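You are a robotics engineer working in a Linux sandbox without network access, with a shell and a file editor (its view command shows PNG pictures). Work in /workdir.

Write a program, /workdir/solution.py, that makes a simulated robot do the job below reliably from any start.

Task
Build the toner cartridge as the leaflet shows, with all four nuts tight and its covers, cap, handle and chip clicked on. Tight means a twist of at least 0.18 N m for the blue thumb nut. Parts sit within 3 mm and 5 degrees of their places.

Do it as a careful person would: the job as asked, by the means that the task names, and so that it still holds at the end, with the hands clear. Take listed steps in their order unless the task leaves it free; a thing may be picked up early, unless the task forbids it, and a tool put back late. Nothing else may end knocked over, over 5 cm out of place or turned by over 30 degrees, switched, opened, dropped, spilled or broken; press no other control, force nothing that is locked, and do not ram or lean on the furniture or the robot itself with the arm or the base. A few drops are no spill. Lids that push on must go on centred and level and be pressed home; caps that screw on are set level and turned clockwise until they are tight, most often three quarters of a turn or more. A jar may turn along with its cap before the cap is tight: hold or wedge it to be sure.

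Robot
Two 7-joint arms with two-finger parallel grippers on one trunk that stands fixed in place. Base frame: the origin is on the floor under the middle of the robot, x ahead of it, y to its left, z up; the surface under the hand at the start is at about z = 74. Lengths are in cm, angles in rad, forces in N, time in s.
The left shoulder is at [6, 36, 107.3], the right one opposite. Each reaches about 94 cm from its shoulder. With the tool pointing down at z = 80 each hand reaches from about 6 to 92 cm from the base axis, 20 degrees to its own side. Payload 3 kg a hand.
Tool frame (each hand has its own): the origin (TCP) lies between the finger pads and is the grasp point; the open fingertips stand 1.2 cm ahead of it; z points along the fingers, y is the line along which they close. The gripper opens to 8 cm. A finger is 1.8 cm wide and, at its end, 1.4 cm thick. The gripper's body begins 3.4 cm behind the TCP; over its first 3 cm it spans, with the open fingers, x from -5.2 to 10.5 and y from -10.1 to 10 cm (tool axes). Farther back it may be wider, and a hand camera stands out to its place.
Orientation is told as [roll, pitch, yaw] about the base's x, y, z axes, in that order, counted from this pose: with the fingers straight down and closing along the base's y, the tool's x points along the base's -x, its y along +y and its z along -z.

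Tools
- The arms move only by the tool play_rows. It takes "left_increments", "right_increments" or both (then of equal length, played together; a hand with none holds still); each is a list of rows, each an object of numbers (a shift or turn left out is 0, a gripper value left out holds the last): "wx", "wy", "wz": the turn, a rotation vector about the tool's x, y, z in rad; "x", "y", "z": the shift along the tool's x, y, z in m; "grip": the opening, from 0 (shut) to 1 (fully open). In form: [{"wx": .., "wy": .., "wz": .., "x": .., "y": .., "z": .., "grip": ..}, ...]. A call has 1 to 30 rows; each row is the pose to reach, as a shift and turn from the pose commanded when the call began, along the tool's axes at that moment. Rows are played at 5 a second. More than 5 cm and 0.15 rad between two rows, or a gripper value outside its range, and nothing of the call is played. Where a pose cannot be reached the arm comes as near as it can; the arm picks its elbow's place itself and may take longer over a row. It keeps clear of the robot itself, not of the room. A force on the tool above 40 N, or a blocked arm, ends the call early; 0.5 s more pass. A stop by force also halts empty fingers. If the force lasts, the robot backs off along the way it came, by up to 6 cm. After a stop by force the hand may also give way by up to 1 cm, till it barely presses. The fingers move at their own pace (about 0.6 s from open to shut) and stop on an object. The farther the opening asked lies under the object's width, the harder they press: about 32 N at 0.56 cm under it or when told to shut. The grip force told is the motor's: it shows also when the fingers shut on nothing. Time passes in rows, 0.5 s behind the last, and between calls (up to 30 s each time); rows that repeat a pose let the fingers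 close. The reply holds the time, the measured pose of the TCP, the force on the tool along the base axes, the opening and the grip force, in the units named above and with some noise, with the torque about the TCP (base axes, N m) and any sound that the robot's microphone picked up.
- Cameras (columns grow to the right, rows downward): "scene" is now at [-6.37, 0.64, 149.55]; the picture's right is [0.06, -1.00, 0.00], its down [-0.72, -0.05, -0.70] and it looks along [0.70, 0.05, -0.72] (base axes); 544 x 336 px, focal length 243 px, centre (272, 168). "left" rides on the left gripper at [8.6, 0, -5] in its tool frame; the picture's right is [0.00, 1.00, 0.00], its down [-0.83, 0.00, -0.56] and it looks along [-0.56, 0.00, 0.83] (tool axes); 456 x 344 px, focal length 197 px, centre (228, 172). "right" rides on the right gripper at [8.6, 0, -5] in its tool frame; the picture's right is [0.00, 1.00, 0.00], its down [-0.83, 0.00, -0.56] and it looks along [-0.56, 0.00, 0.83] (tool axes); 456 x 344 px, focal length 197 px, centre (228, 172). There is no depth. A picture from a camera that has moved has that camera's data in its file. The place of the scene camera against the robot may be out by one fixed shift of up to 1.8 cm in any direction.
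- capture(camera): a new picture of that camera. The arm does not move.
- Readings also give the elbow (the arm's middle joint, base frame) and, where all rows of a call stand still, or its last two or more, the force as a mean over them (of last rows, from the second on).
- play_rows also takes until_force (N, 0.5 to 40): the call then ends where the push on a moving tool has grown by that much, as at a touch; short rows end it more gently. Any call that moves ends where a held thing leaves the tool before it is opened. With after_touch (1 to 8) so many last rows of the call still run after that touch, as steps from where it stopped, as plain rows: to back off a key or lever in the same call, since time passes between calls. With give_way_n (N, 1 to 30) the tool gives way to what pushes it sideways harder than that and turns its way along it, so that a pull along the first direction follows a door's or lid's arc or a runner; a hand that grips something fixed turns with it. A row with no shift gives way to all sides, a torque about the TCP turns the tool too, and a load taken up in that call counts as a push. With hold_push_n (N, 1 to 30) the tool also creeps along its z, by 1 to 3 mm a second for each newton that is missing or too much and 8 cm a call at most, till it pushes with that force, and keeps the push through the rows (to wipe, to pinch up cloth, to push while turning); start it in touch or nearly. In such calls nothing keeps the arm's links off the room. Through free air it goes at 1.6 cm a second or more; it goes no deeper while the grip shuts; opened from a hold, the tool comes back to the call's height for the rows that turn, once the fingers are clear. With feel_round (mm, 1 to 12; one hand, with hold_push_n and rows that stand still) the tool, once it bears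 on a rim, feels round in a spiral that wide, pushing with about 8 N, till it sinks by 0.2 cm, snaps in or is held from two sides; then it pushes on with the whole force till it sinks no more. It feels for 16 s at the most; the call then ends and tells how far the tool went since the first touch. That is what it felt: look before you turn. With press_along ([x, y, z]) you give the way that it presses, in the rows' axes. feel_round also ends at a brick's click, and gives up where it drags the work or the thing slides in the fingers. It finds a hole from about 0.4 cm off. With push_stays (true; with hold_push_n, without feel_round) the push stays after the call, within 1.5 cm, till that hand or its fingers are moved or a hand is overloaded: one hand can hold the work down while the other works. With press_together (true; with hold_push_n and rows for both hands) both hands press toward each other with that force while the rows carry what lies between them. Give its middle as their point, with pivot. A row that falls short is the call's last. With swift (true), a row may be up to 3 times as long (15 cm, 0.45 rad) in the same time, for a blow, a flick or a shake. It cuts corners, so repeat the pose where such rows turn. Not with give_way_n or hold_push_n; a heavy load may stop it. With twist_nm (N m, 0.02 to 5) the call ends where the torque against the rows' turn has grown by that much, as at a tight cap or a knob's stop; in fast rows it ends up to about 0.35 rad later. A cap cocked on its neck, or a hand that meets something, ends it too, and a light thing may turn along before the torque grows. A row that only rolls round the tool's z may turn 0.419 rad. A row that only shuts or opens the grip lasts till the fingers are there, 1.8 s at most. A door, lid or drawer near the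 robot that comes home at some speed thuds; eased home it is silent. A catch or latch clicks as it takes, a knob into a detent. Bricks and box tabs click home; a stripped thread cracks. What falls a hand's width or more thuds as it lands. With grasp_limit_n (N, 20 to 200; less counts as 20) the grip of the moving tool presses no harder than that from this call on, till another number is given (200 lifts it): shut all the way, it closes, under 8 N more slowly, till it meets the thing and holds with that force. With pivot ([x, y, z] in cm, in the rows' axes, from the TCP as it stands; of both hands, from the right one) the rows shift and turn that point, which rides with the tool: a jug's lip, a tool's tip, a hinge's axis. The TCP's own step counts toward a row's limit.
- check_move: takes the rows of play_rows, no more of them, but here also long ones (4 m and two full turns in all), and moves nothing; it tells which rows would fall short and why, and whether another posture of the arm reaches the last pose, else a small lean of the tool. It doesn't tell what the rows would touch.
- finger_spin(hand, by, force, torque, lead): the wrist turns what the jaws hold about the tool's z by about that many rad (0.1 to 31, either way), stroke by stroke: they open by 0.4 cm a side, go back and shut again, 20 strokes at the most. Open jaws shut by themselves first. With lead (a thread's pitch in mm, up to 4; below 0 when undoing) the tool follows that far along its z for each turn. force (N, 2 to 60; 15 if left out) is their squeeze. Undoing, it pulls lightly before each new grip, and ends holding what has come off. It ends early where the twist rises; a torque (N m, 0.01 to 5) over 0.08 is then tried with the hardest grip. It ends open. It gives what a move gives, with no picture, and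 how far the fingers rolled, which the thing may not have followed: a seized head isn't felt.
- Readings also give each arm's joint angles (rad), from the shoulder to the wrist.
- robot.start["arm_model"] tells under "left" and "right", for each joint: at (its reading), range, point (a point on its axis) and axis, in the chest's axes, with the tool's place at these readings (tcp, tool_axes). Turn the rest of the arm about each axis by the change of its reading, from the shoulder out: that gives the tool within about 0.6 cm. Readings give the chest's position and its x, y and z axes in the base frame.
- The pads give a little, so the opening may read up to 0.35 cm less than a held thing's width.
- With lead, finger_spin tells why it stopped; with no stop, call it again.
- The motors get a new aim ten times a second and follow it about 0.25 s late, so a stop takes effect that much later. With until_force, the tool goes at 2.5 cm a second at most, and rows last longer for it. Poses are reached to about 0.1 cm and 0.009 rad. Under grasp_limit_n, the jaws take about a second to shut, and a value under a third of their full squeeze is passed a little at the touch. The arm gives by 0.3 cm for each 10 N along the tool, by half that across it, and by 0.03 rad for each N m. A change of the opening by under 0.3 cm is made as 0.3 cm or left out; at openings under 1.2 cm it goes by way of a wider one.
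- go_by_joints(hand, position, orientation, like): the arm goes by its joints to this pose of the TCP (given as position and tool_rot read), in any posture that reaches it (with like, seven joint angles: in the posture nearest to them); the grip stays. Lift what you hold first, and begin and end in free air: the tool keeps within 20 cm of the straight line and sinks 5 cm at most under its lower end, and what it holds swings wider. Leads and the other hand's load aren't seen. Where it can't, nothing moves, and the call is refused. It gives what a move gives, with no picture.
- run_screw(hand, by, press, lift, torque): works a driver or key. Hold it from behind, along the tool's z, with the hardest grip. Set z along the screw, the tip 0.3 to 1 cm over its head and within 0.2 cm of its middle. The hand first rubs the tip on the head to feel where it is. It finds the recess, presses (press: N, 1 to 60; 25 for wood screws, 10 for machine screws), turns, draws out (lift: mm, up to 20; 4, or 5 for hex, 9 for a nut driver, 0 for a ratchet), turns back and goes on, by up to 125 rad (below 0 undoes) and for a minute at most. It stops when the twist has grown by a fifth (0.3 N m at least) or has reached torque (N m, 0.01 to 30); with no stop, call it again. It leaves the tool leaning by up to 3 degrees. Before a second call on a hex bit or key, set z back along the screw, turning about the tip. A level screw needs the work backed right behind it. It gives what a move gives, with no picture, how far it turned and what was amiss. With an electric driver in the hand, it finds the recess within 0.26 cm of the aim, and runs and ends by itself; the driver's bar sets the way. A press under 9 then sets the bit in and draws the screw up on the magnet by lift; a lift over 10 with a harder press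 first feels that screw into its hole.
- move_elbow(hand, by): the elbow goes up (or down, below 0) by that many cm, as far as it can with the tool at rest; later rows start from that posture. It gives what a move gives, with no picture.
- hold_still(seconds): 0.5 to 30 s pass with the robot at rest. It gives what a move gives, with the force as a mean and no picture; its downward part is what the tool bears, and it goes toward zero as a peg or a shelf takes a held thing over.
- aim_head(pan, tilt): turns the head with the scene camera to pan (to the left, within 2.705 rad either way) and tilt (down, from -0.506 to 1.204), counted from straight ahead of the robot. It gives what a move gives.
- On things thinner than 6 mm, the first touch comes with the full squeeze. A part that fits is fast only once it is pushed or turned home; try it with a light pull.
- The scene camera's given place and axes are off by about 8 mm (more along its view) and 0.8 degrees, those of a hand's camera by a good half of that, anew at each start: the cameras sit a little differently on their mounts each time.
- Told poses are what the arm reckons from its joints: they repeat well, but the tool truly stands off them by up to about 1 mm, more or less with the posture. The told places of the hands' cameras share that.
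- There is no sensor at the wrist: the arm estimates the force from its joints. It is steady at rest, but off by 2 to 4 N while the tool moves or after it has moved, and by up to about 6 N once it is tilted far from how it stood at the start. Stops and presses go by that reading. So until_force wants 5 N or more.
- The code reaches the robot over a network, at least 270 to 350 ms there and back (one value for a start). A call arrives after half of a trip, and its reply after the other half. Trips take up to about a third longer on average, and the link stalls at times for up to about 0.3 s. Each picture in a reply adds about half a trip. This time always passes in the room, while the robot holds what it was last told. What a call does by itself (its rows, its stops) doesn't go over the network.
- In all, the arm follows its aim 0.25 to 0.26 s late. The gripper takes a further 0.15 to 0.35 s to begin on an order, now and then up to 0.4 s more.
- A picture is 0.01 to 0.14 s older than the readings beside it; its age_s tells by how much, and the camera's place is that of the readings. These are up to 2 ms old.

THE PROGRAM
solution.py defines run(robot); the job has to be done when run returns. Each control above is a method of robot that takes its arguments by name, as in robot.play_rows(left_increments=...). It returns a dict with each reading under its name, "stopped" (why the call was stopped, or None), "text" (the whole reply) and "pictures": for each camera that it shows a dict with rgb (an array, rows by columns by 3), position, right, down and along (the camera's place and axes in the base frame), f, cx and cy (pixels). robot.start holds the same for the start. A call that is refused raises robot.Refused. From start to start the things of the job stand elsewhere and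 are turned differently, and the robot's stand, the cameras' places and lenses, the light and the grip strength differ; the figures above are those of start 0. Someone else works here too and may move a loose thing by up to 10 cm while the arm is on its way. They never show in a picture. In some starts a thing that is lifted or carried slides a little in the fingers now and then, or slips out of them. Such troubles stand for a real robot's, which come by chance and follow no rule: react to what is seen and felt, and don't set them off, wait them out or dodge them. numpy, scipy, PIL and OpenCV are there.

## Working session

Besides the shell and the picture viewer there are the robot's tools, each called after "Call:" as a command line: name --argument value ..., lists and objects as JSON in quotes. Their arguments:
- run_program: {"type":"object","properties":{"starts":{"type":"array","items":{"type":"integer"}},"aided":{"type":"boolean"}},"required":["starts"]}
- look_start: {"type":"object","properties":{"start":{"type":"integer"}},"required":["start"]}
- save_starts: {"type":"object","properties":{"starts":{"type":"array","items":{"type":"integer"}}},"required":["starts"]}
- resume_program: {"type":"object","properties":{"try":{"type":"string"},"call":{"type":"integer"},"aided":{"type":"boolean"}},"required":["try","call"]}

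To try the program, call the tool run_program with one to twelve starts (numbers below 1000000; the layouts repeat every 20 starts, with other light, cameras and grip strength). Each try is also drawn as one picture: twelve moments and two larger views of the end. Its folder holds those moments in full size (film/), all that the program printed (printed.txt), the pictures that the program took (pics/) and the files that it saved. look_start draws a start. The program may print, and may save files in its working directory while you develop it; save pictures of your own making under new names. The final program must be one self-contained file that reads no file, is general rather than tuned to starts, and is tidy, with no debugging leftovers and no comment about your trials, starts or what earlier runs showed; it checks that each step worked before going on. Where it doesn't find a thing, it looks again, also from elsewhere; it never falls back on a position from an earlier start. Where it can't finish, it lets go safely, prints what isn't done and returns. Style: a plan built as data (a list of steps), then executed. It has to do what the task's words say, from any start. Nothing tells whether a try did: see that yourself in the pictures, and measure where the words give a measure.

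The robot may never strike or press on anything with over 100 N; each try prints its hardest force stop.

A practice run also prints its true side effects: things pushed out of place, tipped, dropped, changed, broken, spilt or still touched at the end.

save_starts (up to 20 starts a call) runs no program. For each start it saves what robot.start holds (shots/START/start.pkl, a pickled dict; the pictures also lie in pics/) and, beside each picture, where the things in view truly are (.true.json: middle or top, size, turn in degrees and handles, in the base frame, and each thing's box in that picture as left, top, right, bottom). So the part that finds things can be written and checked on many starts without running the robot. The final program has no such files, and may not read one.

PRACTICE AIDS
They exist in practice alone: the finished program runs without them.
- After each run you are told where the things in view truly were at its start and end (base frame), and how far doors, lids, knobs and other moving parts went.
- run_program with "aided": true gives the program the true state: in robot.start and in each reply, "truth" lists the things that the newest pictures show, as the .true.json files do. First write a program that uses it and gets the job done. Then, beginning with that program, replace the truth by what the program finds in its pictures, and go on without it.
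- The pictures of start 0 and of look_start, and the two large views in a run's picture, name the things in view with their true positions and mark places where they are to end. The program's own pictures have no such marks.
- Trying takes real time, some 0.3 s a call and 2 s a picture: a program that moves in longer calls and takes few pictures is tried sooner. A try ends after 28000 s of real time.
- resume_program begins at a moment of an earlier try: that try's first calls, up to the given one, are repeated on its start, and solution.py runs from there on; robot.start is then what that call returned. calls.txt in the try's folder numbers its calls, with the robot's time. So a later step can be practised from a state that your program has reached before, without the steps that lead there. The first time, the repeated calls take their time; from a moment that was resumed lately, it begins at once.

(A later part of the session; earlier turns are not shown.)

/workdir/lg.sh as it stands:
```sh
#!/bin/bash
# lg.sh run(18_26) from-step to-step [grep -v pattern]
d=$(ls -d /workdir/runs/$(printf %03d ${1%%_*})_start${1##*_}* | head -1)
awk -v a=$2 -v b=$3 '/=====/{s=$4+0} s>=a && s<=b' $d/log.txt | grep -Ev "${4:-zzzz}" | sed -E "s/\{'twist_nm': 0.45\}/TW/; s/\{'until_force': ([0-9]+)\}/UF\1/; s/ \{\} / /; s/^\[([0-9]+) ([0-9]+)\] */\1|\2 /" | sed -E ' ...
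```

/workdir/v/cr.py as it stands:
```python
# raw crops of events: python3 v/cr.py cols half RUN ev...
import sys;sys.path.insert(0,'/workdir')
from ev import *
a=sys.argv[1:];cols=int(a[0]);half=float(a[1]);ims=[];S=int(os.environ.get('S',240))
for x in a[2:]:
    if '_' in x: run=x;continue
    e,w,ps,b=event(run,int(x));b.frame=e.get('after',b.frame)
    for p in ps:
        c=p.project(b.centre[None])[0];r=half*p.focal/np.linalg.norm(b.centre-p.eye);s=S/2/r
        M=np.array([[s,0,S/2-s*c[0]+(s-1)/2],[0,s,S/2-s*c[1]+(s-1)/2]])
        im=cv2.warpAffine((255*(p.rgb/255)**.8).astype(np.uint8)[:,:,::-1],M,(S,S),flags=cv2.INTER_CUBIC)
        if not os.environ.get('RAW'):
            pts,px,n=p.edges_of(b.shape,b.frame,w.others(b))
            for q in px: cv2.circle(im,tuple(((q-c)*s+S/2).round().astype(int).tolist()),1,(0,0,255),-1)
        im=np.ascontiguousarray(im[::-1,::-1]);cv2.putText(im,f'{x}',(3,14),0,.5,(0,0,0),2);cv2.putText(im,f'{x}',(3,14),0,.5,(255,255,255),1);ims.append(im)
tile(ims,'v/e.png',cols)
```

```bash
cd /workdir; for s in 48 50 54 58 71 77; do echo "== $s"; grep '=====' runs/028_start$s/log.txt | sed -E 's/^\[([0-9]+) ([0-9]+)\] ===== ([0-9]+).*/\3:\2/' | tr '\n' ' '; echo; grep -E "TROUBLE|STOP|REFUSED|other arm|out of reach" runs/028_start$s/log.txt | cut -c1-150 | head -12; done
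```

```text
== 48
0:0 1:34 2:74 3:110 4:147 5:181 6:218 7:253 8:344 9:391 10:441 11:480 12:517 13:552 14:600 15:631 16:678 17:704 18:748 19:771 20:865 21:1039 22:1126 
[167 325]       . r {} at [64.83, 5.46, 93.59] F [-0.1, 2.0, -1.9] M [-0.34, -0.01, 0.03] op 7.96 0.1   [('right hand out of reach, approached as far 
[167 325]    go TROUBLE the right arm did not get there (fell short)
[167 325]   travel TROUBLE the right arm did not get there (fell short)
[457 848]    TEXT {'stopped': None, 'clock': 848.1, 'left hand out of reach, approached as far as the arm can': 'row 6 (row 6: the arm is stretched; s
[457 848]    . l {'hold_push_n': 8, 'press_along': [-0.004999979166692709, 0.0029999580001363996, 0.9999830000856664], 'feel_round': 4} at [81.36, 10.
[553 1009]       . r {} at [57.61, 5.07, 94.18] F [0.7, 3.2, 0.1] M [-0.61, -0.03, 0.06] op 8.01 0.1   [('right hand out of reach, approached as far a
[553 1009]    go TROUBLE the right arm did not get there (fell short)
[553 1009]   travel TROUBLE the right arm did not get there (fell short)
== 50
0:0 1:32 2:32 3:87 4:124 5:159 6:198 7:233 8:280 9:624 10:672 11:711 12:748 13:790 14:827 15:866 16:909 17:930 18:977 19:1005 20:1074 21:1085 22:1171 20:1210 
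[177 323]       . l {} at [63.21, 3.73, 98.09] F [-0.1, 1.7, 0.4] M [-0.07, -0.15, -0.11] op 7.99 0.1   [('left hand out of reach, approached as far a
[199 355]       . l {} at [63.4, 3.99, 98.23] F [-0.4, 0.1, 0.0] M [0.01, 0.01, -0.11] op 7.99 0.1   [('left hand out of reach, approached as far as t
[199 355]    go TROUBLE the left arm did not get there (fell short)
[199 355]   travel TROUBLE the left arm did not get there (fell short)
[244 424]       . l {} at [63.62, 3.66, 98.16] F [0.0, -0.1, -0.2] M [0.16, -0.14, -0.02] op 7.99 0.1   [('left hand out of reach, approached as far a
[262 452]       . l {} at [63.96, 3.82, 98.26] F [1.0, 0.9, 0.4] M [-0.2, 0.19, -0.01] op 7.99 0.1   [('left hand out of reach, approached as far as t
[305 518]       . l {} at [64.0, 3.48, 98.16] F [0.6, 1.7, -0.7] M [-0.26, -0.02, -0.2] op 7.99 0.2   [('left hand out of reach, approached as far as 
[338 575]       . l {} at [46.16, -21.48, 93.3] F [0.6, 1.0, 0.4] M [-0.08, -0.01, -0.06] op 7.99 0.1   [('left hand out of reach, approached as far a
[338 575]    go TROUBLE the left arm did not get there (fell short)
[338 575]   travel TROUBLE the left arm did not get there (fell short)
[621 1085] STOP the chip could not be brought to its place
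== 54
0:0 1:34 2:73 3:106 4:142 5:184 6:224 7:258 8:314 9:354 10:406 11:467 12:525 13:561 14:596 15:646 16:688 17:712 18:759 19:783 20:860 21:934 22:1130 
[492 960]       . r {} at [41.74, -4.86, 101.23] F [1.2, -2.3, 0.0] M [0.14, 0.05, 0.18] op 7.99 0.1   [('right hand out of reach, approached as far a
[492 960]    go TROUBLE the right arm did not get there (fell short)
[492 960]   travel TROUBLE the right arm did not get there (fell short)
[554 1083]       . r {} at [58.45, -15.91, 98.16] F [-1.2, -1.2, -0.1] M [0.21, -0.22, 0.02] op 7.99 0.1   [('right hand out of reach, approached as f
[554 1083]    go TROUBLE the right arm did not get there (fell short)
[554 1083]   travel TROUBLE the right arm did not get there (fell short)
== 58
0:0 1:32 2:70 3:105 4:140 5:176 6:213 7:249 8:324 9:413 10:457 11:493 12:532 13:561 14:600 15:632 16:672 17:696 18:738 19:764 20:831 21:844 22:922 20:961 
[469 844] STOP the chip could not be brought to its place
[549 986]       . r {} at [46.61, 2.41, 92.53] F [-0.1, -0.3, 1.0] M [0.17, 0.16, 0.03] op 8.01 0.0   [('right hand out of reach, approached as far as
[549 986]    go TROUBLE the right arm did not get there (fell short)
[549 986]   travel TROUBLE the right arm did not get there (fell short)
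== 71
0:0 1:34 2:72 3:125 4:162 5:198 6:237 7:274 8:357 9:400 10:443 11:482 12:518 13:551 14:594 15:622 16:665 17:688 18:728 19:754 20:818 21:872 22:938 
== 77
0:0 1:34 2:34 3:89 4:127 5:164 6:203 7:258 8:306 9:347 10:393 11:435 12:472 13:504 14:540 15:590 16:631 17:654 18:696 19:720 20:786 21:866 22:946 
[111 223]   go TROUBLE the drum slipped out of the fingers
[111 223]  travel TROUBLE the drum slipped out of the fingers
[111 223] put_on TROUBLE the drum slipped out of the fingers
```

```bash
cd /workdir; W=170 ./lg.sh 28_50 8 8 | head -130
```

```text
150|280 ===== 8 put on the right bearing bar (wall 483 cpu 57)
150|280 route right seat=True c1.13 w1.4 lean[.1,.1] tool[59.09,-39.47,76.94] to[73.83,-10.48,77.9] 
154|287 refind #53 bar True 0.69/1.46 d[-.03,-.05,.01][-.001,.003,.003] at[55.88,-39.15,75.9] err[-.02,-.05,0] 
154|287 examine True [33.83,2.27,.16] 
154|287 route right seat=True c0.98 w1.4 lean[.1,.1] tool[59.06,-39.51,76.95] to[73.83,-10.48,77.9] 
156|292 . r UF8 at [59.08,-39.49,76.94] F [-.2,.6,-.3] M [-.18,-.01,.12] op 2.82 0.1   
157|294 take op 1.33 f 30.0 
159|297 hold #54 bar  0.80/0.78 d[-.02,0,-.01][0,-.002,0] at[73.8,-10.56,83.06] slant0.01 err[0,-.06,-.04] 
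159|297 track #55 housing True 0.63/0.16 d[-.06,.11,-.02][0,0,.002] at[72.09,2.87,76.88] err[.08,.07,-.02] 
161|300 hold #56 bar  0.83/0.84 d[-.03,.01,.03][.001,.001,-.001] at[73.76,-10.36,80.61] err[-.04,-.06,.01] 
161|300 track #57 housing True 0.63/0.12 d[.01,.02,.02][.001,0,0] at[72.1,2.89,76.9] err[.09,.08,0] 
164|305 . r UF7 at [77.05,-10.25,80.28] F [.6,-.6,-.5] M [-.08,-.01,0] op 1.33 30.0   
165|305 hold #58 bar  0.82/0.82 d[-.01,.01,.03][.001,.004,0] at[73.78,-10.38,79.35] slant0.01 err[-.02,-.08,.05] 
168|308 hold #59 bar  0.82/0.80 d[-.01,0,.0][.001,.001,0] at[73.84,-10.35,79.28] err[-.06,-.05,.08] 
168|308 track #60 housing True 0.68/0.11 d[.04,.02,0][-.001,.001,.002] at[72.14,2.91,76.9] err[.03,.01,0] 
170|311 . r UF7 at [77.17,-10.19,79.99] F [.1,-1.0,.8] M [.22,.01,.11] op 1.33 30.4 STOP r3 force  
171|311 hold #61 bar  0.83/0.78 d[.001,0,0] at[73.9,-10.34,79.03] err[0,-.04,.03] 
174|316 refind #62 housing True 0.78/0.80 d[.04,-.09,-.06][-.001,0,.002] at[72.19,2.82,76.84] err[.08,-.08,-.06] 
174|316 oversee  
174|316 put_on False rel[-8.01,11.61,16.24] cpu1.7
177|323 q [.459,.284,.056,2.073,.38,.4,-.705]
177|323 . l at [63.21,3.73,98.09] F [-.1,1.7,.4] M [-.07,-.15,-.11] op 7.99 0.1   [('left hand out of reach,approached as far as the arm can','row 11 (row 11: the arm wou
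178|323 holds #64 n2 gain -.00 kept 1.64[.02,-.09,-.09] best 1.64[.02,-.09,-.09] d[0,.0,0][0,0,.0] 
179|327 hold #63 bar  0.71/0.93 d[.07,-.01,-.11][.001,-.01,0] at[74.02,-10.39,82.91] slant0.01 err[.02,-.09,-.09] 
179|327 track #65 housing True 0.66/0.16 d[-.01,.09,.01][.001,0,0] at[72.18,2.91,76.85] err[.07,.01,-.05] 
182|330 hold #66 bar  0.83/0.86 d[-.04,0,.04][.001,.006,.001] at[73.97,-10.36,80.6] slant0.01 err[-.03,-.06,0] 
182|330 track #67 housing True 0.68/0.13 d[0,0,.02][0,.0,.002] at[72.18,2.9,76.87] err[.07,0,-.03] 
185|335 . r UF7 at [77.2,-10.16,80.31] F [.2,-.3,-.2] M [.01,-.06,.12] op 1.33 29.5   
186|335 hold #68 bar  0.83/0.82 d[0,.01,.02][.001,.003,0] at[73.96,-10.33,79.35] err[-.04,-.13,.05] 
189|338 hold #69 bar  0.81/0.81 d[.01,0,.01][.001,.003,0] at[74.02,-10.4,79.23] err[.02,-.1,.03] 
189|338 track #70 housing True 0.67/0.09 d[.02,.02,.02][0,0,.001] at[72.2,2.92,76.89] err[-.01,.02,-.01] 
192|343 . r UF7 at [77.29,-10.11,79.99] F [.4,-.6,-.6] M [-.06,-.12,.2] op 1.33 30.2 STOP r4 force  
193|343 hold #71 bar  0.84/0.77 d[-.01,0,0][.001,0,0] at[74.06,-10.27,79.01] err[-.04,-.07,.01] 
196|348 refind #72 housing True 0.78/0.76 d[.05,-.07,-.04] at[72.25,2.85,76.85] err[.04,-.05,-.05] 
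196|348 oversee  
196|348 put_on False rel[-7.97,11.65,16.1] cpu2.0
198|351 holds  n1 gain 0.44 kept 0.88[-.05,-.08,.25] best 1.54[.01,-.07,-.05] d[.09,.01,-.3][0,-.07,0] 
199|355 q [.393,.284,.117,2.072,.353,.398,-.682]
199|355 . l at [63.4,3.99,98.23] F [-.4,.1,0] M [.01,.01,-.11] op 7.99 0.1   [('left hand out of reach,approached as far as the arm can','row 11 (row 11: the arm would me
199|355 go TROUBLE the left arm did not get there (fell short)
199|355 travel TROUBLE the left arm did not get there (fell short)
200|355 holds #74 n2 gain 0.78 kept 0.77[-.05,-.08,.35] best 1.69[.01,-.07,.03] d[.08,0,-.32][.01,-.07,0] 
201|360 hold #73 bar  0.81/0.88 d[.07,0,-.34][.007,-.077,0] at[74.11,-10.37,82.73] slant0.08 err[.01,-.07,.03] 
201|360 track #75 housing True 0.65/0.16 d[-.01,.12,.01][0,.0,.001] at[72.24,2.97,76.86] err[.03,.07,-.04] 
203|362 hold #76 bar  0.88/0.80 d[.01,.01,.01][0,.001,0] at[74.07,-10.23,80.57] err[-.03,-.03,.07] 
203|362 track #77 housing True 0.62/0.11 d[0,-.01,.04][-.001,0,.001] at[72.24,2.96,76.9] err[.03,.06,0] 
204|365 . r UF7 at [77.39,-10.11,80.34] F [-.4,-.1,-.5] M [0,.07,.12] op 1.29 29.7   
205|365 hold #78 bar  0.88/0.81 d[-.01,0,.01][.001,0,.0] at[74.09,-10.28,79.33] err[-.01,-.08,.03] 
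207|366 hold #79 bar  0.87/0.81 d[0,0,.0][.001,0,0] at[74.07,-10.28,79.32] err[-.03,-.08,.02] 
207|366 track #80 housing True 0.65/0.06 d[-.01,0,-.03][.001,-.001,.002] at[72.23,2.96,76.87] err[.02,.06,-.03] 
210|372 . r UF7 at [77.49,-10.07,80.06] F [.4,.2,-1.4] M [-.09,-.1,.02] op 1.29 30.1 STOP r4 force  
211|372 hold #81 bar  0.87/0.80 d[-.01,0,.0][.001,-.001,0] at[74.18,-10.27,79.05] err[-.02,-.07,.05] 
214|376 refind #82 housing True 0.78/0.77 d[.14,-.12,0][-.001,0,.001] at[72.37,2.85,76.87] err[.06,-.05,-.03] 
214|376 oversee  
214|376 put_on False rel[-8.12,11.62,15.85] cpu2.2
216|381 hold #83 bar  0.92/1.03 d[.01,0,-.02][.001,-.002,-.001] at[55.72,-39.12,77.98] err[-.08,-.02,-.02] 
218|384 . r UF7 at [59.14,-39.47,77.07] F [-.3,-.1,-.5] M [.02,-.07,-.1] op 1.29 30.0   
220|387 set_down None 
220|387 route right seat=True c0.70 w1.4 lean[0,.0] tool[59.03,-39.46,77.0] to[74.26,-10.36,77.87] 
224|392 refind #84 bar True 0.71/1.45 d[.04,-.03,-.18][-.001,-.001,-.001] at[55.89,-39.13,75.85] err[-.01,-.03,-.05] 
224|392 examine True [34.13,2.28,.18] 
224|392 route right seat=True c1.03 w1.4 lean[.1,.1] tool[59.07,-39.49,76.91] to[74.26,-10.36,77.87] 
228|399 . r UF8 at [59.1,-39.49,76.87] F [-.1,-1.2,-.7] M [.2,-.12,.01] op 2.75 0.1   
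229|400 take op 1.33 f 30.5 
231|404 hold #85 bar  0.82/0.68 d[-.02,0,.05][.001,.003,0] at[74.26,-10.37,83.1] slant0.01 err[-.04,-.07,0] 
231|404 track #86 housing True 0.66/0.18 d[-.06,.13,.04][.001,.001,0] at[72.31,2.98,76.91] err[0,.08,.01] 
233|406 hold #87 bar  0.83/0.82 d[-.02,.01,.03][.001,0,0] at[74.21,-10.24,80.6] err[-.09,-.04,0] 
233|406 track #88 housing True 0.65/0.13 d[-.03,0,-.02][0,0,.003] at[72.28,2.97,76.89] err[-.03,.07,-.01] 
234|409 . r UF7 at [77.54,-10.06,80.21] F [.3,1.2,-2.0] M [-.26,.13,-.02] op 1.33 29.5   
235|409 hold #89 bar  0.83/0.80 d[0,.01,.01][.001,.001,0] at[74.27,-10.25,79.27] err[-.03,-.05,-.03] 
236|409 hold #90 bar  0.82/0.80 d[0,0,.0][.001,0,.0] at[74.27,-10.25,79.27] err[-.03,-.05,.07] 
236|409 track #91 housing True 0.70/0.09 d[.07,-.02,.01][-.001,0,.0] at[72.35,2.96,76.89] err[.04,.06,-.01] 
237|412 . r UF7 at [77.55,-10.09,79.85] F [.6,-.3,-1.2] M [.09,-.11,.06] op 1.33 30.0 STOP r4 force  
238|412 hold #92 bar  0.83/0.83 d[.001,.001,0] at[74.27,-10.28,78.92] err[-.03,-.08,-.08] 
241|417 refind #93 housing True 0.79/0.83 d[.05,-.11,-.01][0,-.001,.002] at[72.41,2.86,76.88] err[.1,-.04,-.02] 
241|417 oversee  
241|417 put_on False rel[-8.85,11.29,16.41] cpu1.8
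244|424 q [.347,.297,.166,2.063,.319,.391,-.661]
244|424 . l at [63.62,3.66,98.16] F [0,-.1,-.2] M [.16,-.14,-.02] op 7.99 0.1   [('left hand out of reach,approached as far as the arm can','row 11 (row 11: the arm would
245|424 holds #95 n2 gain -.00 kept 1.64[.01,-.14,.03] best 1.64[.01,-.14,.03] d[0,.0,0] 
246|428 hold #94 bar  0.79/0.85 d[.01,0,-.03][.001,-.002,0] at[74.31,-10.34,83.03] err[-.09,-.14,.03] 
246|428 track #96 housing True 0.62/0.16 d[-.04,.07,-.02][-.001,.001,.002] at[72.37,2.92,76.86] err[.06,.02,-.04] 
249|431 hold #97 bar  0.68/0.82 d[.08,.07,-.03][-.002,-.003,-.002] at[74.46,-10.17,80.49] err[-.04,-.07,-.01] 
249|431 track #98 housing True 0.66/0.13 d[.01,.06,.02][.001,-.001,0] at[72.37,2.98,76.88] err[.06,.08,-.02] 
251|435 . r UF7 at [77.59,-10.0,80.36] F [0,-.4,.7] M [-.01,-.06,-.07] op 1.33 30.1   
252|435 hold #99 bar  0.83/0.84 d[.01,.02,.04][0,.005,0] at[74.36,-10.23,79.42] err[-.04,-.03,.02] 
254|437 hold #100 bar  0.84/0.77 d[0,.01,.01][.001,.001,0] at[74.37,-10.23,79.3] err[-.03,-.03,0] 
254|437 track #101 housing True 0.70/0.10 d[.01,.01,.03][-.001,0,-.002] at[72.38,2.99,76.91] err[.07,.09,.01] 
255|440 . r UF7 at [77.66,-10.04,79.92] F [0,-.8,-.4] M [.09,-.03,.03] op 1.33 30.4 STOP r4 force  
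256|440 hold #102 bar  0.83/0.79 d[-.01,0,.0][.001,0,.0] at[74.42,-10.24,78.97] err[.02,-.04,-.03] 
259|444 refind #103 housing True 0.78/0.80 d[.08,-.12,-.06][.001,-.001,.004] at[72.46,2.87,76.84] err[.05,-.13,-.06] 
259|444 oversee  
259|444 put_on False rel[-8.93,11.35,16.41] cpu2.2
262|452 q [.305,.302,.201,2.051,.298,.403,-.653]
262|452 . l at [63.96,3.82,98.26] F [1.0,.9,.4] M [-.2,.19,-.01] op 7.99 0.1   [('left hand out of reach,approached as far as the arm can','row 11 (row 11: the arm would 
263|452 holds #105 n2 gain 0.02 kept 1.68[-.04,-.09,.05] best 1.71[-.04,-.09,.04] d[.01,0,-.01][.01,0,0] 
264|457 hold #104 bar  0.82/0.86 d[-.02,0,-.02][.001,-.002,0] at[74.46,-10.29,83.05] slant0.01 err[-.04,-.09,.05] 
264|457 track #106 housing True 0.64/0.15 d[-.01,.14,.07][-.001,0,-.001] at[72.44,3.01,76.92] err[.03,.01,.02] 
266|458 hold #107 bar  0.83/0.84 d[-.01,-.01,-.02][.001,.001,0] at[74.47,-10.18,80.56] err[-.03,-.08,.06] 
266|458 track #108 housing True 0.66/0.14 d[-.01,-.01,-.02][.001,0,.001] at[72.42,3.0,76.9] err[.01,0,0] 
267|461 . r UF7 at [77.67,-9.94,80.23] F [-.5,-.3,-1.5] M [.04,-.12,.01] op 1.33 30.3   
268|461 hold #109 bar  0.84/0.83 d[0,0,.02][.001,.005,.002] at[74.4,-10.18,79.3] err[-.1,-.08,0] 
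269|461 hold #110 bar  0.84/0.79 d[-.01,0,.0][.001,0,0] at[74.39,-10.18,79.3] err[-.11,-.08,0] 
269|461 track #111 housing True 0.69/0.10 d[-.02,.02,-.01][-.001,0,-.001] at[72.4,3.01,76.89] err[-.01,.01,-.01] 
270|464 . r UF7 at [77.73,-9.99,79.97] F [-.3,.2,.2] M [.12,-.11,-.16] op 1.33 29.4 STOP r4 force  
271|464 hold #112 bar  0.86/0.70 d[-.01,0,-.01][.001,-.002,0] at[74.44,-10.22,79.02] err[-.06,-.02,.02] 
274|469 refind #113 housing True 0.78/0.81 d[.1,-.14,-.05][0,0,.003] at[72.51,2.88,76.84] err[.1,-.12,-.06] 
274|469 oversee  
274|469 put_on False rel[-8.91,11.39,16.42] cpu2.2
276|474 hold #114 bar  0.88/0.96 d[.03,0,-.01][.001,.001,-.001] at[55.88,-39.1,77.99] slant0.01 err[-.12,0,-.01] 
278|478 . r UF7 at [59.17,-39.48,76.89] F [.4,-1.0,-.6] M [.25,.02,.07] op 1.33 30.1   
280|481 set_down None 
280|481 route right seat=True c0.88 w1.4 lean[0,.0] tool[59.09,-39.47,76.91] to[74.55,-10.31,77.84] 
284|485 refind #115 bar True 0.72/1.40 d[.05,0,-.1][-.003,.001,.001] at[55.97,-39.1,75.84] err[-.03,-.1,-.06] 
284|485 examine True [34.27,2.25,.19] 
284|485 route right seat=True c1.05 w1.4 lean[.1,.1] tool[59.15,-39.46,76.9] to[74.55,-10.31,77.84] 
288|492 . r UF8 at [59.12,-39.39,76.91] F [.4,1.1,.2] M [-.19,.04,.01] op 2.82 0.1   
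289|494 take op 1.33 f 30.0 
291|497 hold #116 bar  0.85/0.76 d[-.04,0,.06][.001,.001,.002] at[74.39,-10.2,83.07] err[-.01,0,-.03] 
291|497 track #117 housing True 0.65/0.17 d[-.04,.14,.02][0,0,.001] at[72.46,3.02,76.86] err[.05,.02,-.04] 
294|501 hold #118 bar  0.84/0.86 d[-.02,.01,.02][.001,0,0] at[74.55,-10.19,80.63] err[-.05,-.09,.03] 
294|501 track #119 housing True 0.67/0.14 d[0,-.02,.04][.001,0,-.001] at[72.46,3.0,76.9] err[.05,0,0] 
295|504 . r UF7 at [77.72,-9.95,80.27] F [.3,.1,-1.4] M [-.04,-.03,-.06] op 1.33 30.0   
296|504 hold #120 bar  0.85/0.83 d[-.01,0,.01][.001,0,0] at[74.51,-10.18,79.29] err[.01,-.08,-.01] 
297|504 hold #121 bar  0.85/0.87 d[-.01,0,0][.001,-.001,0] at[74.5,-10.18,79.29] err[0,-.08,-.01] 
297|504 track #122 housing True 0.70/0.09 d[.03,.02,-.01][-.001,.001,-.003] at[72.49,3.03,76.88] err[.08,.03,-.02] 
298|507 . r UF7 at [77.77,-9.97,80.01] F [1.3,-1.2,-1.2] M [.05,-.01,.06] op 1.33 29.8 STOP r4 force  
299|507 hold #123 bar  0.85/0.76 d[-.01,0,0][.001,-.001,0] at[74.55,-10.19,79.01] err[-.05,-.09,.01] 
302|512 refind #124 housing True 0.79/0.83 d[.05,-.1,-.04][.001,-.001,.007] at[72.55,2.92,76.85] err[.04,-.08,-.05] 
302|512 oversee  
```

```bash
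cd /workdir; sed -n 44,66p src/20_shapes.py; for d in runs/028_start* runs/026_start*; do echo -n "$d: "; awk '/=====/{s=$4} /put_on False/{printf "%s ", s}' $d/log.txt; echo -n " | feel_round: "; awk '/=====/{s=$4} /feel_round/{printf "%s ", s}' $d/log.txt; echo -n " | press8: "; awk '/=====/{s=$4} /hold_push_n.: 8/{if($0!~/feel_round/)printf "%s ", s}' $d/log.txt; echo -n " | takes: "; awk '/=====/{s=$4} / take op/{c[s]++} END{for(k=0;k<23;k++) if(c[k]>1) printf "%s:%s ", k, c[k]}' $d/log.txt; echo; done
```

```text
def bar_shape():
    shape = Shape("white", 0.3).box((-7.55, 7.55), (-0.7, 0.7), (0, 0.79))
    for z in (0, 0.79):
        shape.ring((-2.65, 0, z), 2, 0.335).ring((6.74, 0, z), 2, 0.29)
    return shape


def lid_shape():
    shape = Shape("black", 0.4).box((-12.42, 12.42), (-2.57, 2.27), (0.4, 0.8), edges="top")
    shape.box((-12, 12), (-1.9, 1.9), (0, 0.4), edges=None).label((-11.42, -5.4), (-1.6, 1.43), 0.82, "white")
    for side in (-1, 1):
        shape.box((side * 2.8, side * 3.2), (-0.5, 0.5), (0.8, 1.6))
    return shape.rod((8.8, 0, 0), 2, (0.8, 1.63), 0.9, rims=(1,)).ring((8.8, 0, 1.63), 2, 0.63)


def metering_shape():
    shape = Shape("white", 0.4).box((-12.28, 12.28), (-0.7, 0.7), (0, 0.58))
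    shape.box((-11.8, 11.8), (0.7, 2.71), (0, 0.16), edges="top", paint="brown")
    return shape.ring((-6.2, 0, 0.58), 2, 0.335).ring((6.2, 0, 0.58), 2, 0.335)


def guard_shape():
    shape = Shape("orange", 0.4).box((-12.2, 12.2), (-2.64, 2.64), (0, 0.26), edges="top")
runs/028_start48:  | feel_round: 13 19  | press8: 11 13 19 20  | takes: 7:2 19:2 20:6 21:2 
runs/028_start50: 8 8 8 8 8 8 8 8 8  | feel_round: 12 14 19  | press8: 11 12 14 19  | takes: 8:4 20:3 21:2 
runs/028_start52:  | feel_round:  | press8:  | takes: 
runs/028_start54:  | feel_round: 10 11 19 21 22  | press8: 10 11 12 13 19 20 21 22  | takes: 20:2 21:5 
runs/028_start58: 8 8  | feel_round: 11 19  | press8: 11 13 19  | takes: 7:2 20:4 21:2 
runs/028_start61: 2  | feel_round:  | press8:  | takes: 2:3 
runs/028_start71:  | feel_round: 13 19  | press8: 11 13 19 20  | takes: 7:2 21:2 
runs/028_start77:  | feel_round: 19  | press8: 10 11 19 20  | takes: 6:2 20:2 21:2 
runs/026_start40: 2 7 7 7  | feel_round: 11 13  | press8: 11 13  | takes: 2:3 7:2 10:3 
runs/026_start41: 8  | feel_round: 12 19  | press8: 11 12 13 19  | takes: 21:2 
runs/026_start45:  | feel_round: 13 20  | press8: 11 13 20  | takes: 7:2 13:3 14:2 20:2 21:2 
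runs/026_start51:  | feel_round:  | press8:  | takes: 5:2 
```

```bash
cd /workdir; W=170 ./lg.sh 28_50 8 8 | tail -28; echo; for r in 28_48 28_58 28_71; do W=150 ./lg.sh $r 7 7 | grep -E "UF7|put_on|track|hold"| head -24; echo; done
```

```text
338|575 q [.75,.487,.206,1.925,-.316,.326,.34]
338|575 . l at [46.16,-21.48,93.3] F [.6,1.0,.4] M [-.08,-.01,-.06] op 7.99 0.1   [('left hand out of reach,approached as far as the arm can','row 18 (row 18: the arm wou
338|575 go TROUBLE the left arm did not get there (fell short)
338|575 travel TROUBLE the left arm did not get there (fell short)
339|575 holds #146 n2 gain 0.73 kept 0.91[-.08,-.04,.36] best 1.87[-.05,-.04,.04] d[.07,0,-.31][0,-.08,0] 
340|581 hold #145 bar  0.89/0.99 d[.07,-.01,-.34][.001,-.085,.001] at[56.05,-39.14,77.54] slant0.08 err[-.05,-.04,.04] 
342|584 . r UF7 at [59.18,-39.44,76.98] F [1.3,-1.2,-.8] M [.27,.18,.15] op 1.29 29.6   
344|588 set_down None 
344|588 route right seat=True c0.97 w1.4 lean[.1,.1] tool[59.15,-39.46,76.93] to[74.76,-10.19,77.87] 
348|592 refind #147 bar True 0.71/1.42 d[-.02,.03,-.06][0,-.001,.001] at[55.95,-39.08,75.82] err[-.05,-.08,-.08] 
348|592 examine True [34.47,2.31,.19] 
348|592 route right seat=True c1.08 w1.4 lean[.1,.1] tool[59.13,-39.42,76.88] to[74.76,-10.19,77.87] 
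350|597 . r UF8 at [59.13,-39.4,76.87] F [.8,-.6,.7] M [.1,.15,-.1] op 2.82 0.2   
351|598 take op 1.33 f 29.8 
353|602 hold #148 bar  0.80/0.50 d[0,.01,.05][0,0,-.001] at[74.72,-10.18,83.14] slant0.01 err[.02,-.08,-.06] 
353|602 track #149 housing True 0.62/0.11 d[-.08,.01,.03][-.001,.002,.001] at[72.55,3.0,76.91] err[.04,0,.01] 
355|605 hold #150 bar  0.80/0.80 d[-.02,0,.02][.001,.002,-.001] at[74.69,-10.14,80.64] err[-.01,-.04,-.06] 
355|605 track #151 housing True 0.64/0.14 d[.05,.02,-.02][0,.001,-.003] at[72.6,3.03,76.89] err[.09,.03,-.01] 
356|608 . r UF7 at [77.86,-9.91,80.31] F [.2,-.4,-.5] M [0,.08,.05] op 1.33 30.2   
357|608 hold #152 bar  0.82/0.84 d[-.04,.01,.03][.001,.002,0] at[74.62,-10.14,79.35] err[-.08,-.04,.05] 
360|611 hold #153 bar  0.82/0.79 d[-.01,0,.01][.001,.001,0] at[74.67,-10.12,79.34] slant0.01 err[-.03,-.02,.04] 
360|611 track #154 housing True 0.66/0.10 d[-.05,.04,0][-.001,0,.005] at[72.54,3.06,76.88] err[.03,.06,-.02] 
363|616 . r UF7 at [77.92,-9.9,79.26] F [.4,-.6,0] M [.14,.08,0] op 1.33 30.1   
364|616 hold #155 bar  0.82/0.83 d[-.03,0,.01][.001,0,.0] at[74.65,-10.16,78.31] err[-.15,-.06,.01] 
364|616 put_on True rel[-.05,-.05,.17] cpu1.6
370|624 refind #156 housing True 0.72/0.83 d[.14,-.11,-.01][-.001,-.003,0] at[72.68,2.97,76.87] err[.07,-.03,-.03] 
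370|624 refind #157 bar True 0.83/1.30 d[.07,-.07,.06][.001,-.002,.003] at[74.78,-10.17,78.2] err[-.02,-.07,0] 
370|624 examine True [.07,.06,0] 

144|281 hold #46 bar  0.90/1.20 d[-.03,0,.0][0,-.003,.002] at[57.13,-.75,77.17] slant0.01 err[.03,-.05,-.03] 
146|285 . r UF7 at [57.92,-.33,76.12] F [0,.2,0] M [-.03,-.12,.02] op 1.32 36.8   
161|314 holds  n1 gain 0.08 kept 1.10[-.01,.03,-.07] best 1.22[.05,0,.02] d[.07,-.02,.09][0,0,-.01] 
161|314 hold #48 bar  0.68/0.42 d[-.02,0,.08][0,-.008,-.001] at[75.89,23.23,83.13] slant0.01 err[-.01,.03,-.07] 
161|314 track #49 housing True 0.71/0.61 d[.06,.07,.05][.003,-.002,.001] at[75.09,9.95,76.88] err[.09,-.05,-.02] 
164|318 hold #50 bar  0.64/0.87 d[-.01,0,.01][0,.0,0] at[75.92,23.29,80.56] err[-.08,-.01,-.04] 
164|318 track #51 housing True 0.76/0.43 d[-.03,-.01,-.01][-.001,.001,0] at[75.07,9.95,76.87] err[.07,-.05,-.03] 
165|321 . l UF7 at [70.53,23.17,80.38] F [-.5,-.1,-.5] M [-.08,.05,-.07] op 1.3 37.0   
166|321 holds  n1 gain 0.22 kept 1.07[-.05,-.03,-.06] best 1.37[.02,-.07,.11] d[.08,-.03,.17][0,-.02,-.01] 
168|325 holds #53 n2 gain 0.12 kept 1.19[-.03,.07,-.01] best 1.36[.08,.04,0] d[.12,-.03,.02][0,-.01,0] 
169|330 hold #52 bar  0.74/0.62 d[.13,-.03,.06][.004,-.007,-.006] at[76.08,23.24,79.3] slant0.01 err[.08,.04,0] 
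172|333 hold #54 bar  0.69/0.82 d[-.05,-.02,.01][0,.001,.005] at[75.94,23.22,79.31] err[.04,.02,.01] 
172|333 track #55 housing True 0.78/0.22 d[.03,-.01,0][0,.0,-.003] at[75.1,9.93,76.87] err[0,-.07,-.03] 
174|337 . l UF7 at [70.51,23.13,79.31] F [-.1,.2,-.8] M [.01,-.09,-.14] op 1.3 37.5   
175|337 hold #56 bar  0.89/0.79 d[-.04,-.01,-.02][0,.005,.001] at[75.97,23.25,78.24] slant0.01 err[-.03,.05,.04] 
175|337 put_on True rel[-.05,0,.13] cpu1.9

144|273 hold #44 bar  0.87/1.03 d[-.04,0,-.03][0,.001,.001] at[54.37,-2.54,77.01] err[-.13,.06,.01] 
146|277 . r UF7 at [57.77,-2.46,76.04] F [.1,-.6,2.4] M [-.03,.14,.09] op 1.29 32.7   
160|303 hold #46 bar  0.92/0.98 d[-.06,-.01,.03][0,.0,.002] at[72.77,22.77,83.05] err[-.03,-.03,-.05] 
160|303 track #47 housing True 0.64/0.25 d[0,0,.07][.002,.002,.001] at[71.42,9.49,76.94] err[.02,-.01,.04] 
162|305 hold #48 bar  0.91/1.04 d[-.01,0,.02][0,.002,0] at[72.75,22.76,80.65] err[-.05,-.04,-.05] 
162|305 track #49 housing True 0.67/0.18 d[-.01,-.07,-.03][0,0,-.003] at[71.41,9.42,76.9] err[.01,-.08,0] 
165|310 . l UF7 at [76.01,22.64,80.2] F [-2.9,2.2,1.9] M [-.01,-.45,.07] op 1.29 33.2   
166|310 hold #50 bar  0.88/0.90 d[0,0,.01][0,.001,-.001] at[72.75,22.71,79.33] err[-.05,.01,.03] 
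169|313 hold #51 bar  0.91/0.92 d[-.01,0,.0][0,-.001,0] at[72.78,22.72,79.31] err[-.12,.02,.01] 
169|313 track #52 housing True 0.72/0.14 d[-.01,-.02,.03][0,.001,.001] at[71.4,9.4,76.94] err[0,-.1,.04] 
170|316 . l UF7 at [76.07,22.63,79.22] F [-2.7,2.0,.4] M [.01,-.33,.1] op 1.29 33.1   
171|316 hold #53 bar  0.93/0.82 d[-.02,0,0][0,.001,0] at[72.78,22.7,78.35] err[-.12,0,.05] 
171|316 put_on True rel[0,.03,.16] 

161|303 hold #46 bar  0.90/0.97 d[-.04,0,-.03][0,-.003,.001] at[49.28,-17.78,76.99] slant0.01 err[-.02,.02,-.11] 
163|306 . r UF7 at [49.28,-18.67,76.09] F [1.2,-1.8,.1] M [.13,.18,-.05] op 1.32 33.2   
177|333 hold #48 bar  0.93/0.89 d[-.03,.01,.05][0,-.001,-.001] at[72.17,27.1,82.97] err[-.03,0,-.03] 
177|333 track #49 housing True 0.72/0.27 d[-.12,0,0][-.001,0,-.01] at[71.31,13.7,76.9] err[-.09,0,.0] 
180|337 hold #50 bar  0.94/0.88 d[-.01,0,.01][0,.001,0] at[72.24,26.97,80.57] err[.04,-.03,-.03] 
180|337 track #51 housing True 0.64/0.20 d[.13,-.02,.02][.001,0,.008] at[71.45,13.67,76.92] err[.05,-.03,.02] 
182|340 . l UF7 at [75.54,27.12,80.3] F [2.4,.4,2.5] M [-.05,.33,.08] op 1.32 33.3   
183|340 hold #52 bar  0.92/0.81 d[-.03,0,.01][0,-.001,0] at[72.22,27.04,79.36] err[.02,.04,.06] 
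186|344 hold #53 bar  0.93/0.77 d[-.01,0,.0] at[72.25,27.06,79.33] slant0.01 err[-.05,.06,.03] 
186|344 track #54 housing True 0.68/0.16 d[.01,-.05,.02][0,0,-.001] at[71.45,13.62,76.95] err[.05,-.08,.05] 
189|348 . l UF7 at [75.68,27.04,79.27] F [-1.9,4.3,2.1] M [-.01,-.06,-.01] op 1.32 33.0   
190|348 hold #55 bar  0.95/0.78 d[0,-.002,-.001] at[72.34,26.97,78.34] err[-.06,.07,.04] 
190|348 put_on True rel[.05,.03,.14] 
```

```bash
cd /workdir; W=150 ./lg.sh 28_48 20 20 "UF8|examine|track|set_down|  \. l at|  \. r at" | head -70; echo; W=150 ./lg.sh 28_54 21 21 "UF8|examine|track|set_down|  \. l at|  \. r at" | head -70
```

```text
470|865 ===== 20 click on the chip (wall 2084 cpu 112)
470|865 route left seat=False c5.30 w2.58 lean[.52,.65] tool[56.86,13.94,76.23] to[59.72,19.52,75.0] 
474|878 refind #139 chip True 0.71/0.89 d[-.02,-.06,-.09][0,.005,0] at[56.69,13.77,75.1] slant1.57 err 
474|878 route left seat=False c1.56 w2.58 lean[0,.0] tool[56.69,13.77,76.1] to[60.13,19.3,75.34] 
476|883 . l UF8 at [56.72,13.74,76.08] F [.1,-.2,-.5] M [.06,.04,-.08] op 4.0 0.1   
477|885 take op 2.53 f 36.7 
479|889 holds  n1 gain 0.32 kept 0.96 best 1.37 d[-.02,-.15,-.14][-.14,0,0] 
481|894 holds #141 n2 gain 0.39 kept 0.98 best 1.43 d[-.01,-.15,-.09][-.05,0,0] 
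482|898 hold #140 chip  0.68/0.75 d[-.01,-.09,-.17][-.05,.003,-.001] at[59.57,19.48,77.33] slant1.62 err 
484|902 . l UF7 at [59.36,19.54,76.25] F [-.6,-1.3,-.1] M [.32,-.07,-.1] op 2.53 37.4   
486|905 route left seat=False c3.98 w2.58 lean[.26,.91] tool[59.22,19.59,76.26] to[63.82,34.46,74.9] 
490|909 refind #142 chip True 0.68/0.87 d[-.01,.19,.22][0,-.01,0] at[59.25,19.56,75.11] slant1.57 err 
490|909 route left seat=False c1.42 w2.58 lean[0,.0] tool[59.25,19.56,76.11] to[69.36,31.86,75.25] 
493|916 . l UF8 at [59.29,19.57,76.1] F [-.7,-1.0,-.3] M [.26,.06,.01] op 3.96 0.0   
494|917 take op 2.53 f 37.2 
496|920 hold #143 chip  0.66/0.62 d[.01,-.03,-.06][0,.001,0] at[68.63,32.1,77.27] slant1.58 err 
498|923 . l UF7 at [68.6,32.12,76.22] F [-.6,-.8,-.7] M [.02,-.04,.14] op 2.53 36.5   
500|926 route left seat=False c3.81 w2.58 lean[.26,.91] tool[68.37,32.19,76.22] to[63.81,42.08,74.9] 
504|930 refind #144 chip True 0.66/0.86 d[-.01,.21,-.01][.006,0,-3.142] at[68.62,32.1,75.05] slant1.57 err 
504|930 route left seat=False c1.31 w2.58 lean[0,.0] tool[68.62,32.1,76.05] to[69.35,42.01,75.25] 
507|937 . l UF8 at [68.61,32.12,75.95] F [.1,-.6,-.9] M [.1,.15,-.06] op 4.0 0.1   
508|938 take op 2.53 f 37.1 
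510|940 holds  n1 gain 0.07 kept 1.20 best 1.29 d[-.01,-.08,-.04][-.03,0,-.01] 
510|940 hold #145 chip  0.61/0.58 d[-.01,.01,-.05][-.002,-.001,0] at[68.64,42.24,77.23] slant1.57 err 
512|944 . l UF7 at [68.51,42.25,76.09] F [-.4,-.8,-1.1] M [.12,-.05,-.06] op 2.53 36.8   
514|947 route left seat=False c4.01 w2.58 lean[.26,.91] tool[68.33,42.32,76.15] to[63.82,37.0,74.9] 
518|951 refind #146 chip True 0.71/0.89 d[.04,-.12,.06][0,-.007,0] at[68.51,42.22,75.07] slant1.57 err 
518|951 route left seat=False c1.27 w2.58 lean[0,.0] tool[68.51,42.22,76.07] to[64.27,42.0,75.25] 
522|959 . l UF8 at [68.55,42.21,76.05] F [0,-.9,-.9] M [.05,.05,-.12] op 3.96 0.1   
523|960 take op 2.53 f 37.3 
525|962 holds  n1 gain 0.14 kept 1.16 best 1.36 d[-.02,-.02,-.17][-.05,.01,.01] 
525|962 hold #147 chip  0.62/0.74 d[-.02,-.03,-.24][-.049,.013,.005] at[63.83,42.14,77.24] slant1.62 err 
527|966 . l UF7 at [63.47,42.22,76.31] F [-.6,-.9,-1.9] M [.07,-.06,-.09] op 2.53 37.1   
529|968 route left seat=False c3.69 w2.58 lean[.26,.91] tool[63.32,42.27,76.26] to[63.81,47.15,74.9] 
533|973 refind #148 chip True 0.70/0.87 d[.01,.15,.31][.009,0,-3.142] at[63.27,42.29,75.14] slant1.57 err 
533|973 route left seat=False c4.20 w2.58 lean[.26,.91] tool[63.03,42.36,76.11] to[63.81,47.15,74.9] 
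535|978 . l UF8 at [63.07,42.3,76.14] F [-.9,-1.5,0] M [.12,-.18,-.06] op 3.98 0.0   
536|979 take op 2.53 f 37.1 
538|983 hold #149 chip  0.77/0.40 d[0,.04,0][-.001,0,0] at[63.59,47.29,77.56] slant0.40 err 
540|986 . l UF7 at [64.17,46.94,76.12] F [-1.3,.7,.5] M [-.14,.03,-.12] op 2.53 37.5   
542|990 route left seat=True c1.29 w2.58 lean[0,.0] tool[63.21,47.5,76.43] to[68.14,20.3,75.84] 
546|994 refind #150 chip True 0.72/0.77 d[-.01,.47,-.22][0,0,.011] at[63.96,47.07,75.21] err 
546|994 route left seat=True c1.43 w2.58 lean[0,.0] tool[63.61,47.27,76.21] to[68.14,20.3,75.84] 
549|1000 . l UF8 at [63.66,47.27,76.23] F [-.3,-.1,.5] M [.04,-.05,-.18] op 4.0 0.0   
550|1002 take op 2.53 f 37.6 
552|1005 holds  n1 gain 0.50 kept 1.14 best 2.11 d[0,-.39,-.65][.53,0,0] 
553|1009 q [.719,.36,-.031,2.093,.356,.271,-.513]
553|1009 . r at [57.61,5.07,94.18] F [.7,3.2,.1] M [-.61,-.03,.06] op 8.01 0.1   [('right hand out of reach,approached as far as the arm can','row 13 
553|1009 go TROUBLE the right arm did not get there (fell short)
553|1009 travel TROUBLE the right arm did not get there (fell short)
554|1009 holds #152 n2 gain 0.21 kept 1.24 best 1.52 d[.01,.16,.07][.12,0,-.01] 
555|1014 hold #151 chip  0.65/0.86 d[.01,.14,.09][.118,-.003,-.011] at[68.04,20.25,79.99] slant0.11 err 
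557|1016 hold #153 chip  0.72/0.76 d[.02,-.02,.04][-.002,.001,0] at[68.12,20.32,79.98] err 
559|1018 hold #155 chip  0.73/0.61 d[.01,-.01,-.02][.003,.001,0] at[68.03,20.4,77.36] slant0.01 err 
561|1022 . l UF7 at [67.59,20.41,77.64] F [.8,-.5,.9] M [-.09,-.02,.07] op 2.53 37.0 STOP r3 force  
562|1024 . l {HP8,} at [67.58,20.41,77.57] F [-2.4,.6,8.0] M [-.08,.06,.08] op 2.53 37.0   
562|1024 put_on True rel[-.04,0,.48] cpu2.0
563|1026 . l at [67.59,20.39,77.41] F [-3.7,.9,9.9] M [-.01,0,-.03] op 2.53 36.9   
564|1027 . l at [67.59,20.39,77.36] F [-5.1,1.3,13.0] M [.04,.02,-.03] op 2.53 37.0   
565|1028 . l at [67.63,20.41,77.11] F [-4.6,1.8,12.8] M [-.13,.19,-.17] op 2.53 36.9  snap 
566|1030 . l at [67.64,20.41,77.11] F [-7.2,2.6,17.4] M [-.14,.21,-.16] op 2.53 37.2   
567|1031 . l at [67.64,20.41,77.11] F [-2.7,1.4,7.6] M [-.15,.19,-.16] op 2.53 36.7   
567|1031 push True 
573|1039 refind #157 housing True 0.64/0.99 d[.04,.02,.02][-.001,.001,-.008] at[75.49,10.45,77.33] err[-.02,-.05,.06] 
573|1039 refind #158 chip True 0.65/0.88 d[-.01,.1,.1][-.003,0,.013] at[68.13,20.36,76.34] err 

482|934 ===== 21 click on the handle (wall 2309 cpu 105)
482|934 route left seat=False c3.15 w7.16 lean[.52,.79] tool[55.99,-5.27,76.42] to[57.18,9.41,74.8] 
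486|942 refind #144 handle True 0.73/1.09 d[.01,-.09,-.08][0,.001,0] at[56.36,-5.67,75.45] slant1.57 err 
486|942 route left seat=False c2.94 w7.16 lean[.39,.92] tool[56.15,-5.44,76.52] to[56.7,9.28,74.8] 
488|948 . l UF8 at [56.18,-5.4,76.55] F [-2.4,-1.5,.5] M [.29,-.08,-.07] op 7.99 0.0   
489|950 take op 7.16 f 31.2 
491|955 holds  n1 gain 0.16 kept 1.40 best 1.83 d[.02,-.53,-.21][-.17,0,0] 
492|960 q [.705,-.274,.026,2.697,.267,.295,-.387]
492|960 . r at [41.74,-4.86,101.23] F [1.2,-2.3,0] M [.14,.05,.18] op 7.99 0.1   [('right hand out of reach,approached as far as the arm can','row 12 
492|960 go TROUBLE the right arm did not get there (fell short)
492|960 travel TROUBLE the right arm did not get there (fell short)
493|960 holds #146 n2 gain 0.17 kept 1.40 best 1.82 d[.01,-.52,-.17][-.17,0,0] 
494|964 hold #145 handle  0.85/0.98 d[.01,-.55,-.19][-.176,-.003,.001] at[56.96,9.83,77.85] slant0.08 err 
496|967 . l UF7 at [56.36,8.65,77.2] F [4.2,-1.9,4.0] M [-.11,.4,.19] op 7.16 30.4   
498|971 route left seat=True c0.67 w7.16 lean[0,.0] tool[56.89,9.58,76.7] to[69.82,-1.4,78.1] 
502|976 refind #147 handle True 0.75/1.05 d[-.01,.03,.87][1.571,-.002,-.002] at[57.57,10.74,75.4] slant1.57 err 
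502|976 route left seat=False c2.87 w7.16 lean[.39,.92] tool[57.73,11.01,76.48] to[56.57,9.41,74.8] 
504|983 . l UF8 at [57.78,11.13,76.45] F [-3.1,.5,1.0] M [.11,-.25,.07] op 7.74 0.1   
505|985 take op 7.16 f 31.3 
507|989 holds  n1 gain 0.17 kept 1.48 best 1.89 d[.02,-.47,-.2][-.16,0,0] 
509|993 holds #149 n2 gain 0.16 kept 1.48 best 1.88 d[.03,-.47,-.19][-.16,0,0] 
510|998 hold #148 handle  0.89/0.99 d[.04,-.48,-.29][-.16,.003,-.001] at[57.0,9.8,77.68] slant0.10 err 
512|1001 . l UF7 at [56.14,9.1,77.35] F [1.7,-3.4,4.8] M [.28,.29,.2] op 7.16 31.1   
514|1004 route left seat=True c0.70 w7.16 lean[0,.0] tool[56.89,9.6,76.82] to[69.82,-1.4,78.1] 
518|1009 refind #150 handle True 0.79/1.10 d[-.02,-.04,.75][1.571,-.001,-.001] at[58.13,10.29,75.39] slant1.57 err 
518|1009 route left seat=False c2.85 w7.16 lean[.39,.92] tool[58.4,10.45,76.46] to[56.57,9.41,74.8] 
520|1015 . l UF8 at [58.32,10.45,76.46] F [-2.8,-1.0,-1.2] M [.41,-.13,-.11] op 7.78 0.1   
521|1017 take op 7.16 f 30.9 
523|1020 holds  n1 gain 0.13 kept 1.46 best 1.81 d[-.01,-.46,-.12][-.16,.02,0] 
525|1024 holds #152 n2 gain 0.14 kept 1.46 best 1.82 d[-.07,-.47,-.12][-.16,0,0] 
526|1029 hold #151 handle  0.85/0.97 d[-.07,-.48,-.11][-.166,0,-.003] at[57.02,9.6,77.95] slant0.10 err 
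528|1032 . l UF7 at [55.95,9.17,76.94] F [2.9,-2.5,3.1] M [.34,.41,.28] op 7.16 30.4   
530|1036 route left seat=True c0.70 w7.16 lean[0,.0] tool[56.88,9.64,76.68] to[69.82,-1.4,78.1] 
534|1040 refind #153 handle True 0.78/1.10 d[.02,.19,.83][1.571,-.006,-.006] at[57.91,10.25,75.34] slant1.57 err 
534|1040 route left seat=False c2.82 w7.16 lean[.52,.92] tool[58.3,10.48,76.4] to[56.72,9.5,74.7] 
536|1047 . l UF8 at [58.39,10.49,76.36] F [-.9,-.1,.4] M [.27,.03,.03] op 7.78 0.1   
537|1049 take op 7.16 f 31.1 
539|1053 hold #154 handle  0.68/0.78 d[0,-.05,-.04][.001,0,-.002] at[56.89,9.54,78.03] slant0.13 err 
541|1057 . l UF7 at [56.09,9.17,76.77] F [3.3,-3.8,5.3] M [-.14,.54,.54] op 7.16 30.7   
543|1060 route left seat=True c0.70 w7.16 lean[0,.0] tool[56.87,9.62,76.76] to[69.82,-1.4,78.1] 
547|1065 refind #155 handle True 0.70/1.04 d[.06,-.31,-.11][0,0,-.019] at[56.64,9.42,75.85] err 
547|1065 route left seat=True c0.71 w7.16 lean[0,.0] tool[56.64,9.42,76.65] to[69.82,-1.4,78.1] 
550|1072 . l UF8 at [56.57,9.45,76.66] F [-.6,.8,1.0] M [.07,.06,-.06] op 7.78 0.0   
551|1074 take op 7.16 f 31.0 
553|1080 holds  n1 gain 0.13 kept 1.20 best 1.42 d[.09,.15,-.07][-.03,0,0] 
554|1083 q [.421,.049,-.056,2.372,.593,.403,-1.023]
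554|1083 . r at [58.45,-15.91,98.16] F [-1.2,-1.2,-.1] M [.21,-.22,.02] op 7.99 0.1   [('right hand out of reach,approached as far as the arm can','ro
554|1083 go TROUBLE the right arm did not get there (fell short)
554|1083 travel TROUBLE the right arm did not get there (fell short)
555|1083 holds #157 n2 gain -.00 kept 1.44 best 1.44 d[0,0,.0] 
556|1087 hold #156 handle  0.60/0.84 d[-.01,-.01,.06][-.003,-.001,.001] at[69.77,-1.31,83.06] err 
559|1091 hold #159 handle  0.52/0.77 d[.01,.03,.01][-.008,-.001,0] at[69.91,-1.34,80.49] slant0.01 err 
561|1096 . l UF7 at [69.93,-1.46,80.61] F [-1.4,-2.0,1.1] M [.31,-.25,-.15] op 7.16 30.8 STOP r4 force  
562|1098 . l {HP8,} at [69.94,-1.44,80.57] F [-4.9,.2,7.9] M [.15,-.18,-.24] op 7.16 31.0   
563|1115 . l {HP8,,'feel_round': 4} at [69.98,-1.28,80.22] F [-3.6,.7,9.2] M [-.12,-.21,-.89] op 7.16 31.2   
563|1115 put_on True rel[-.22,.09,.11] cpu2.4
564|1116 . l at [69.99,-1.29,80.21] F [-6.2,1.0,13.0] M [-.04,-.16,-.34] op 7.16 30.7   
565|1118 . l at [69.98,-1.3,80.19] F [-5.3,1.2,15.8] M [-.03,-.2,-.33] op 7.16 31.2   
566|1119 . l at [69.99,-1.31,80.08] F [-6.9,2.9,20.2] M [-.2,-.07,-.29] op 7.16 31.0  snap 
567|1120 . l at [69.99,-1.31,80.08] F [-8.3,3.0,23.0] M [-.14,-.08,-.31] op 7.16 30.8   
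568|1122 . l at [69.99,-1.31,80.08] F [-.7,-1.4,6.3] M [-.14,-.22,-.25] op 7.16 30.7   
568|1122 push True 
574|1130 refind #161 housing True 0.68/0.84 d[0,-.07,.05][0,.003,.009] at[74.34,-1.41,77.38] err[-.07,-.01,.08] 
574|1130 refind #162 handle True 0.74/1.18 d[.11,.02,.01][-.001,-.004,-3.122] at[69.87,-1.5,79.36] err 
```

```bash
cd /workdir; export OMP_NUM_THREADS=1; S=400 python3 v/cr.py 4 6 28_54 145 146 149 154 147 150
```

```text
(no output)
```

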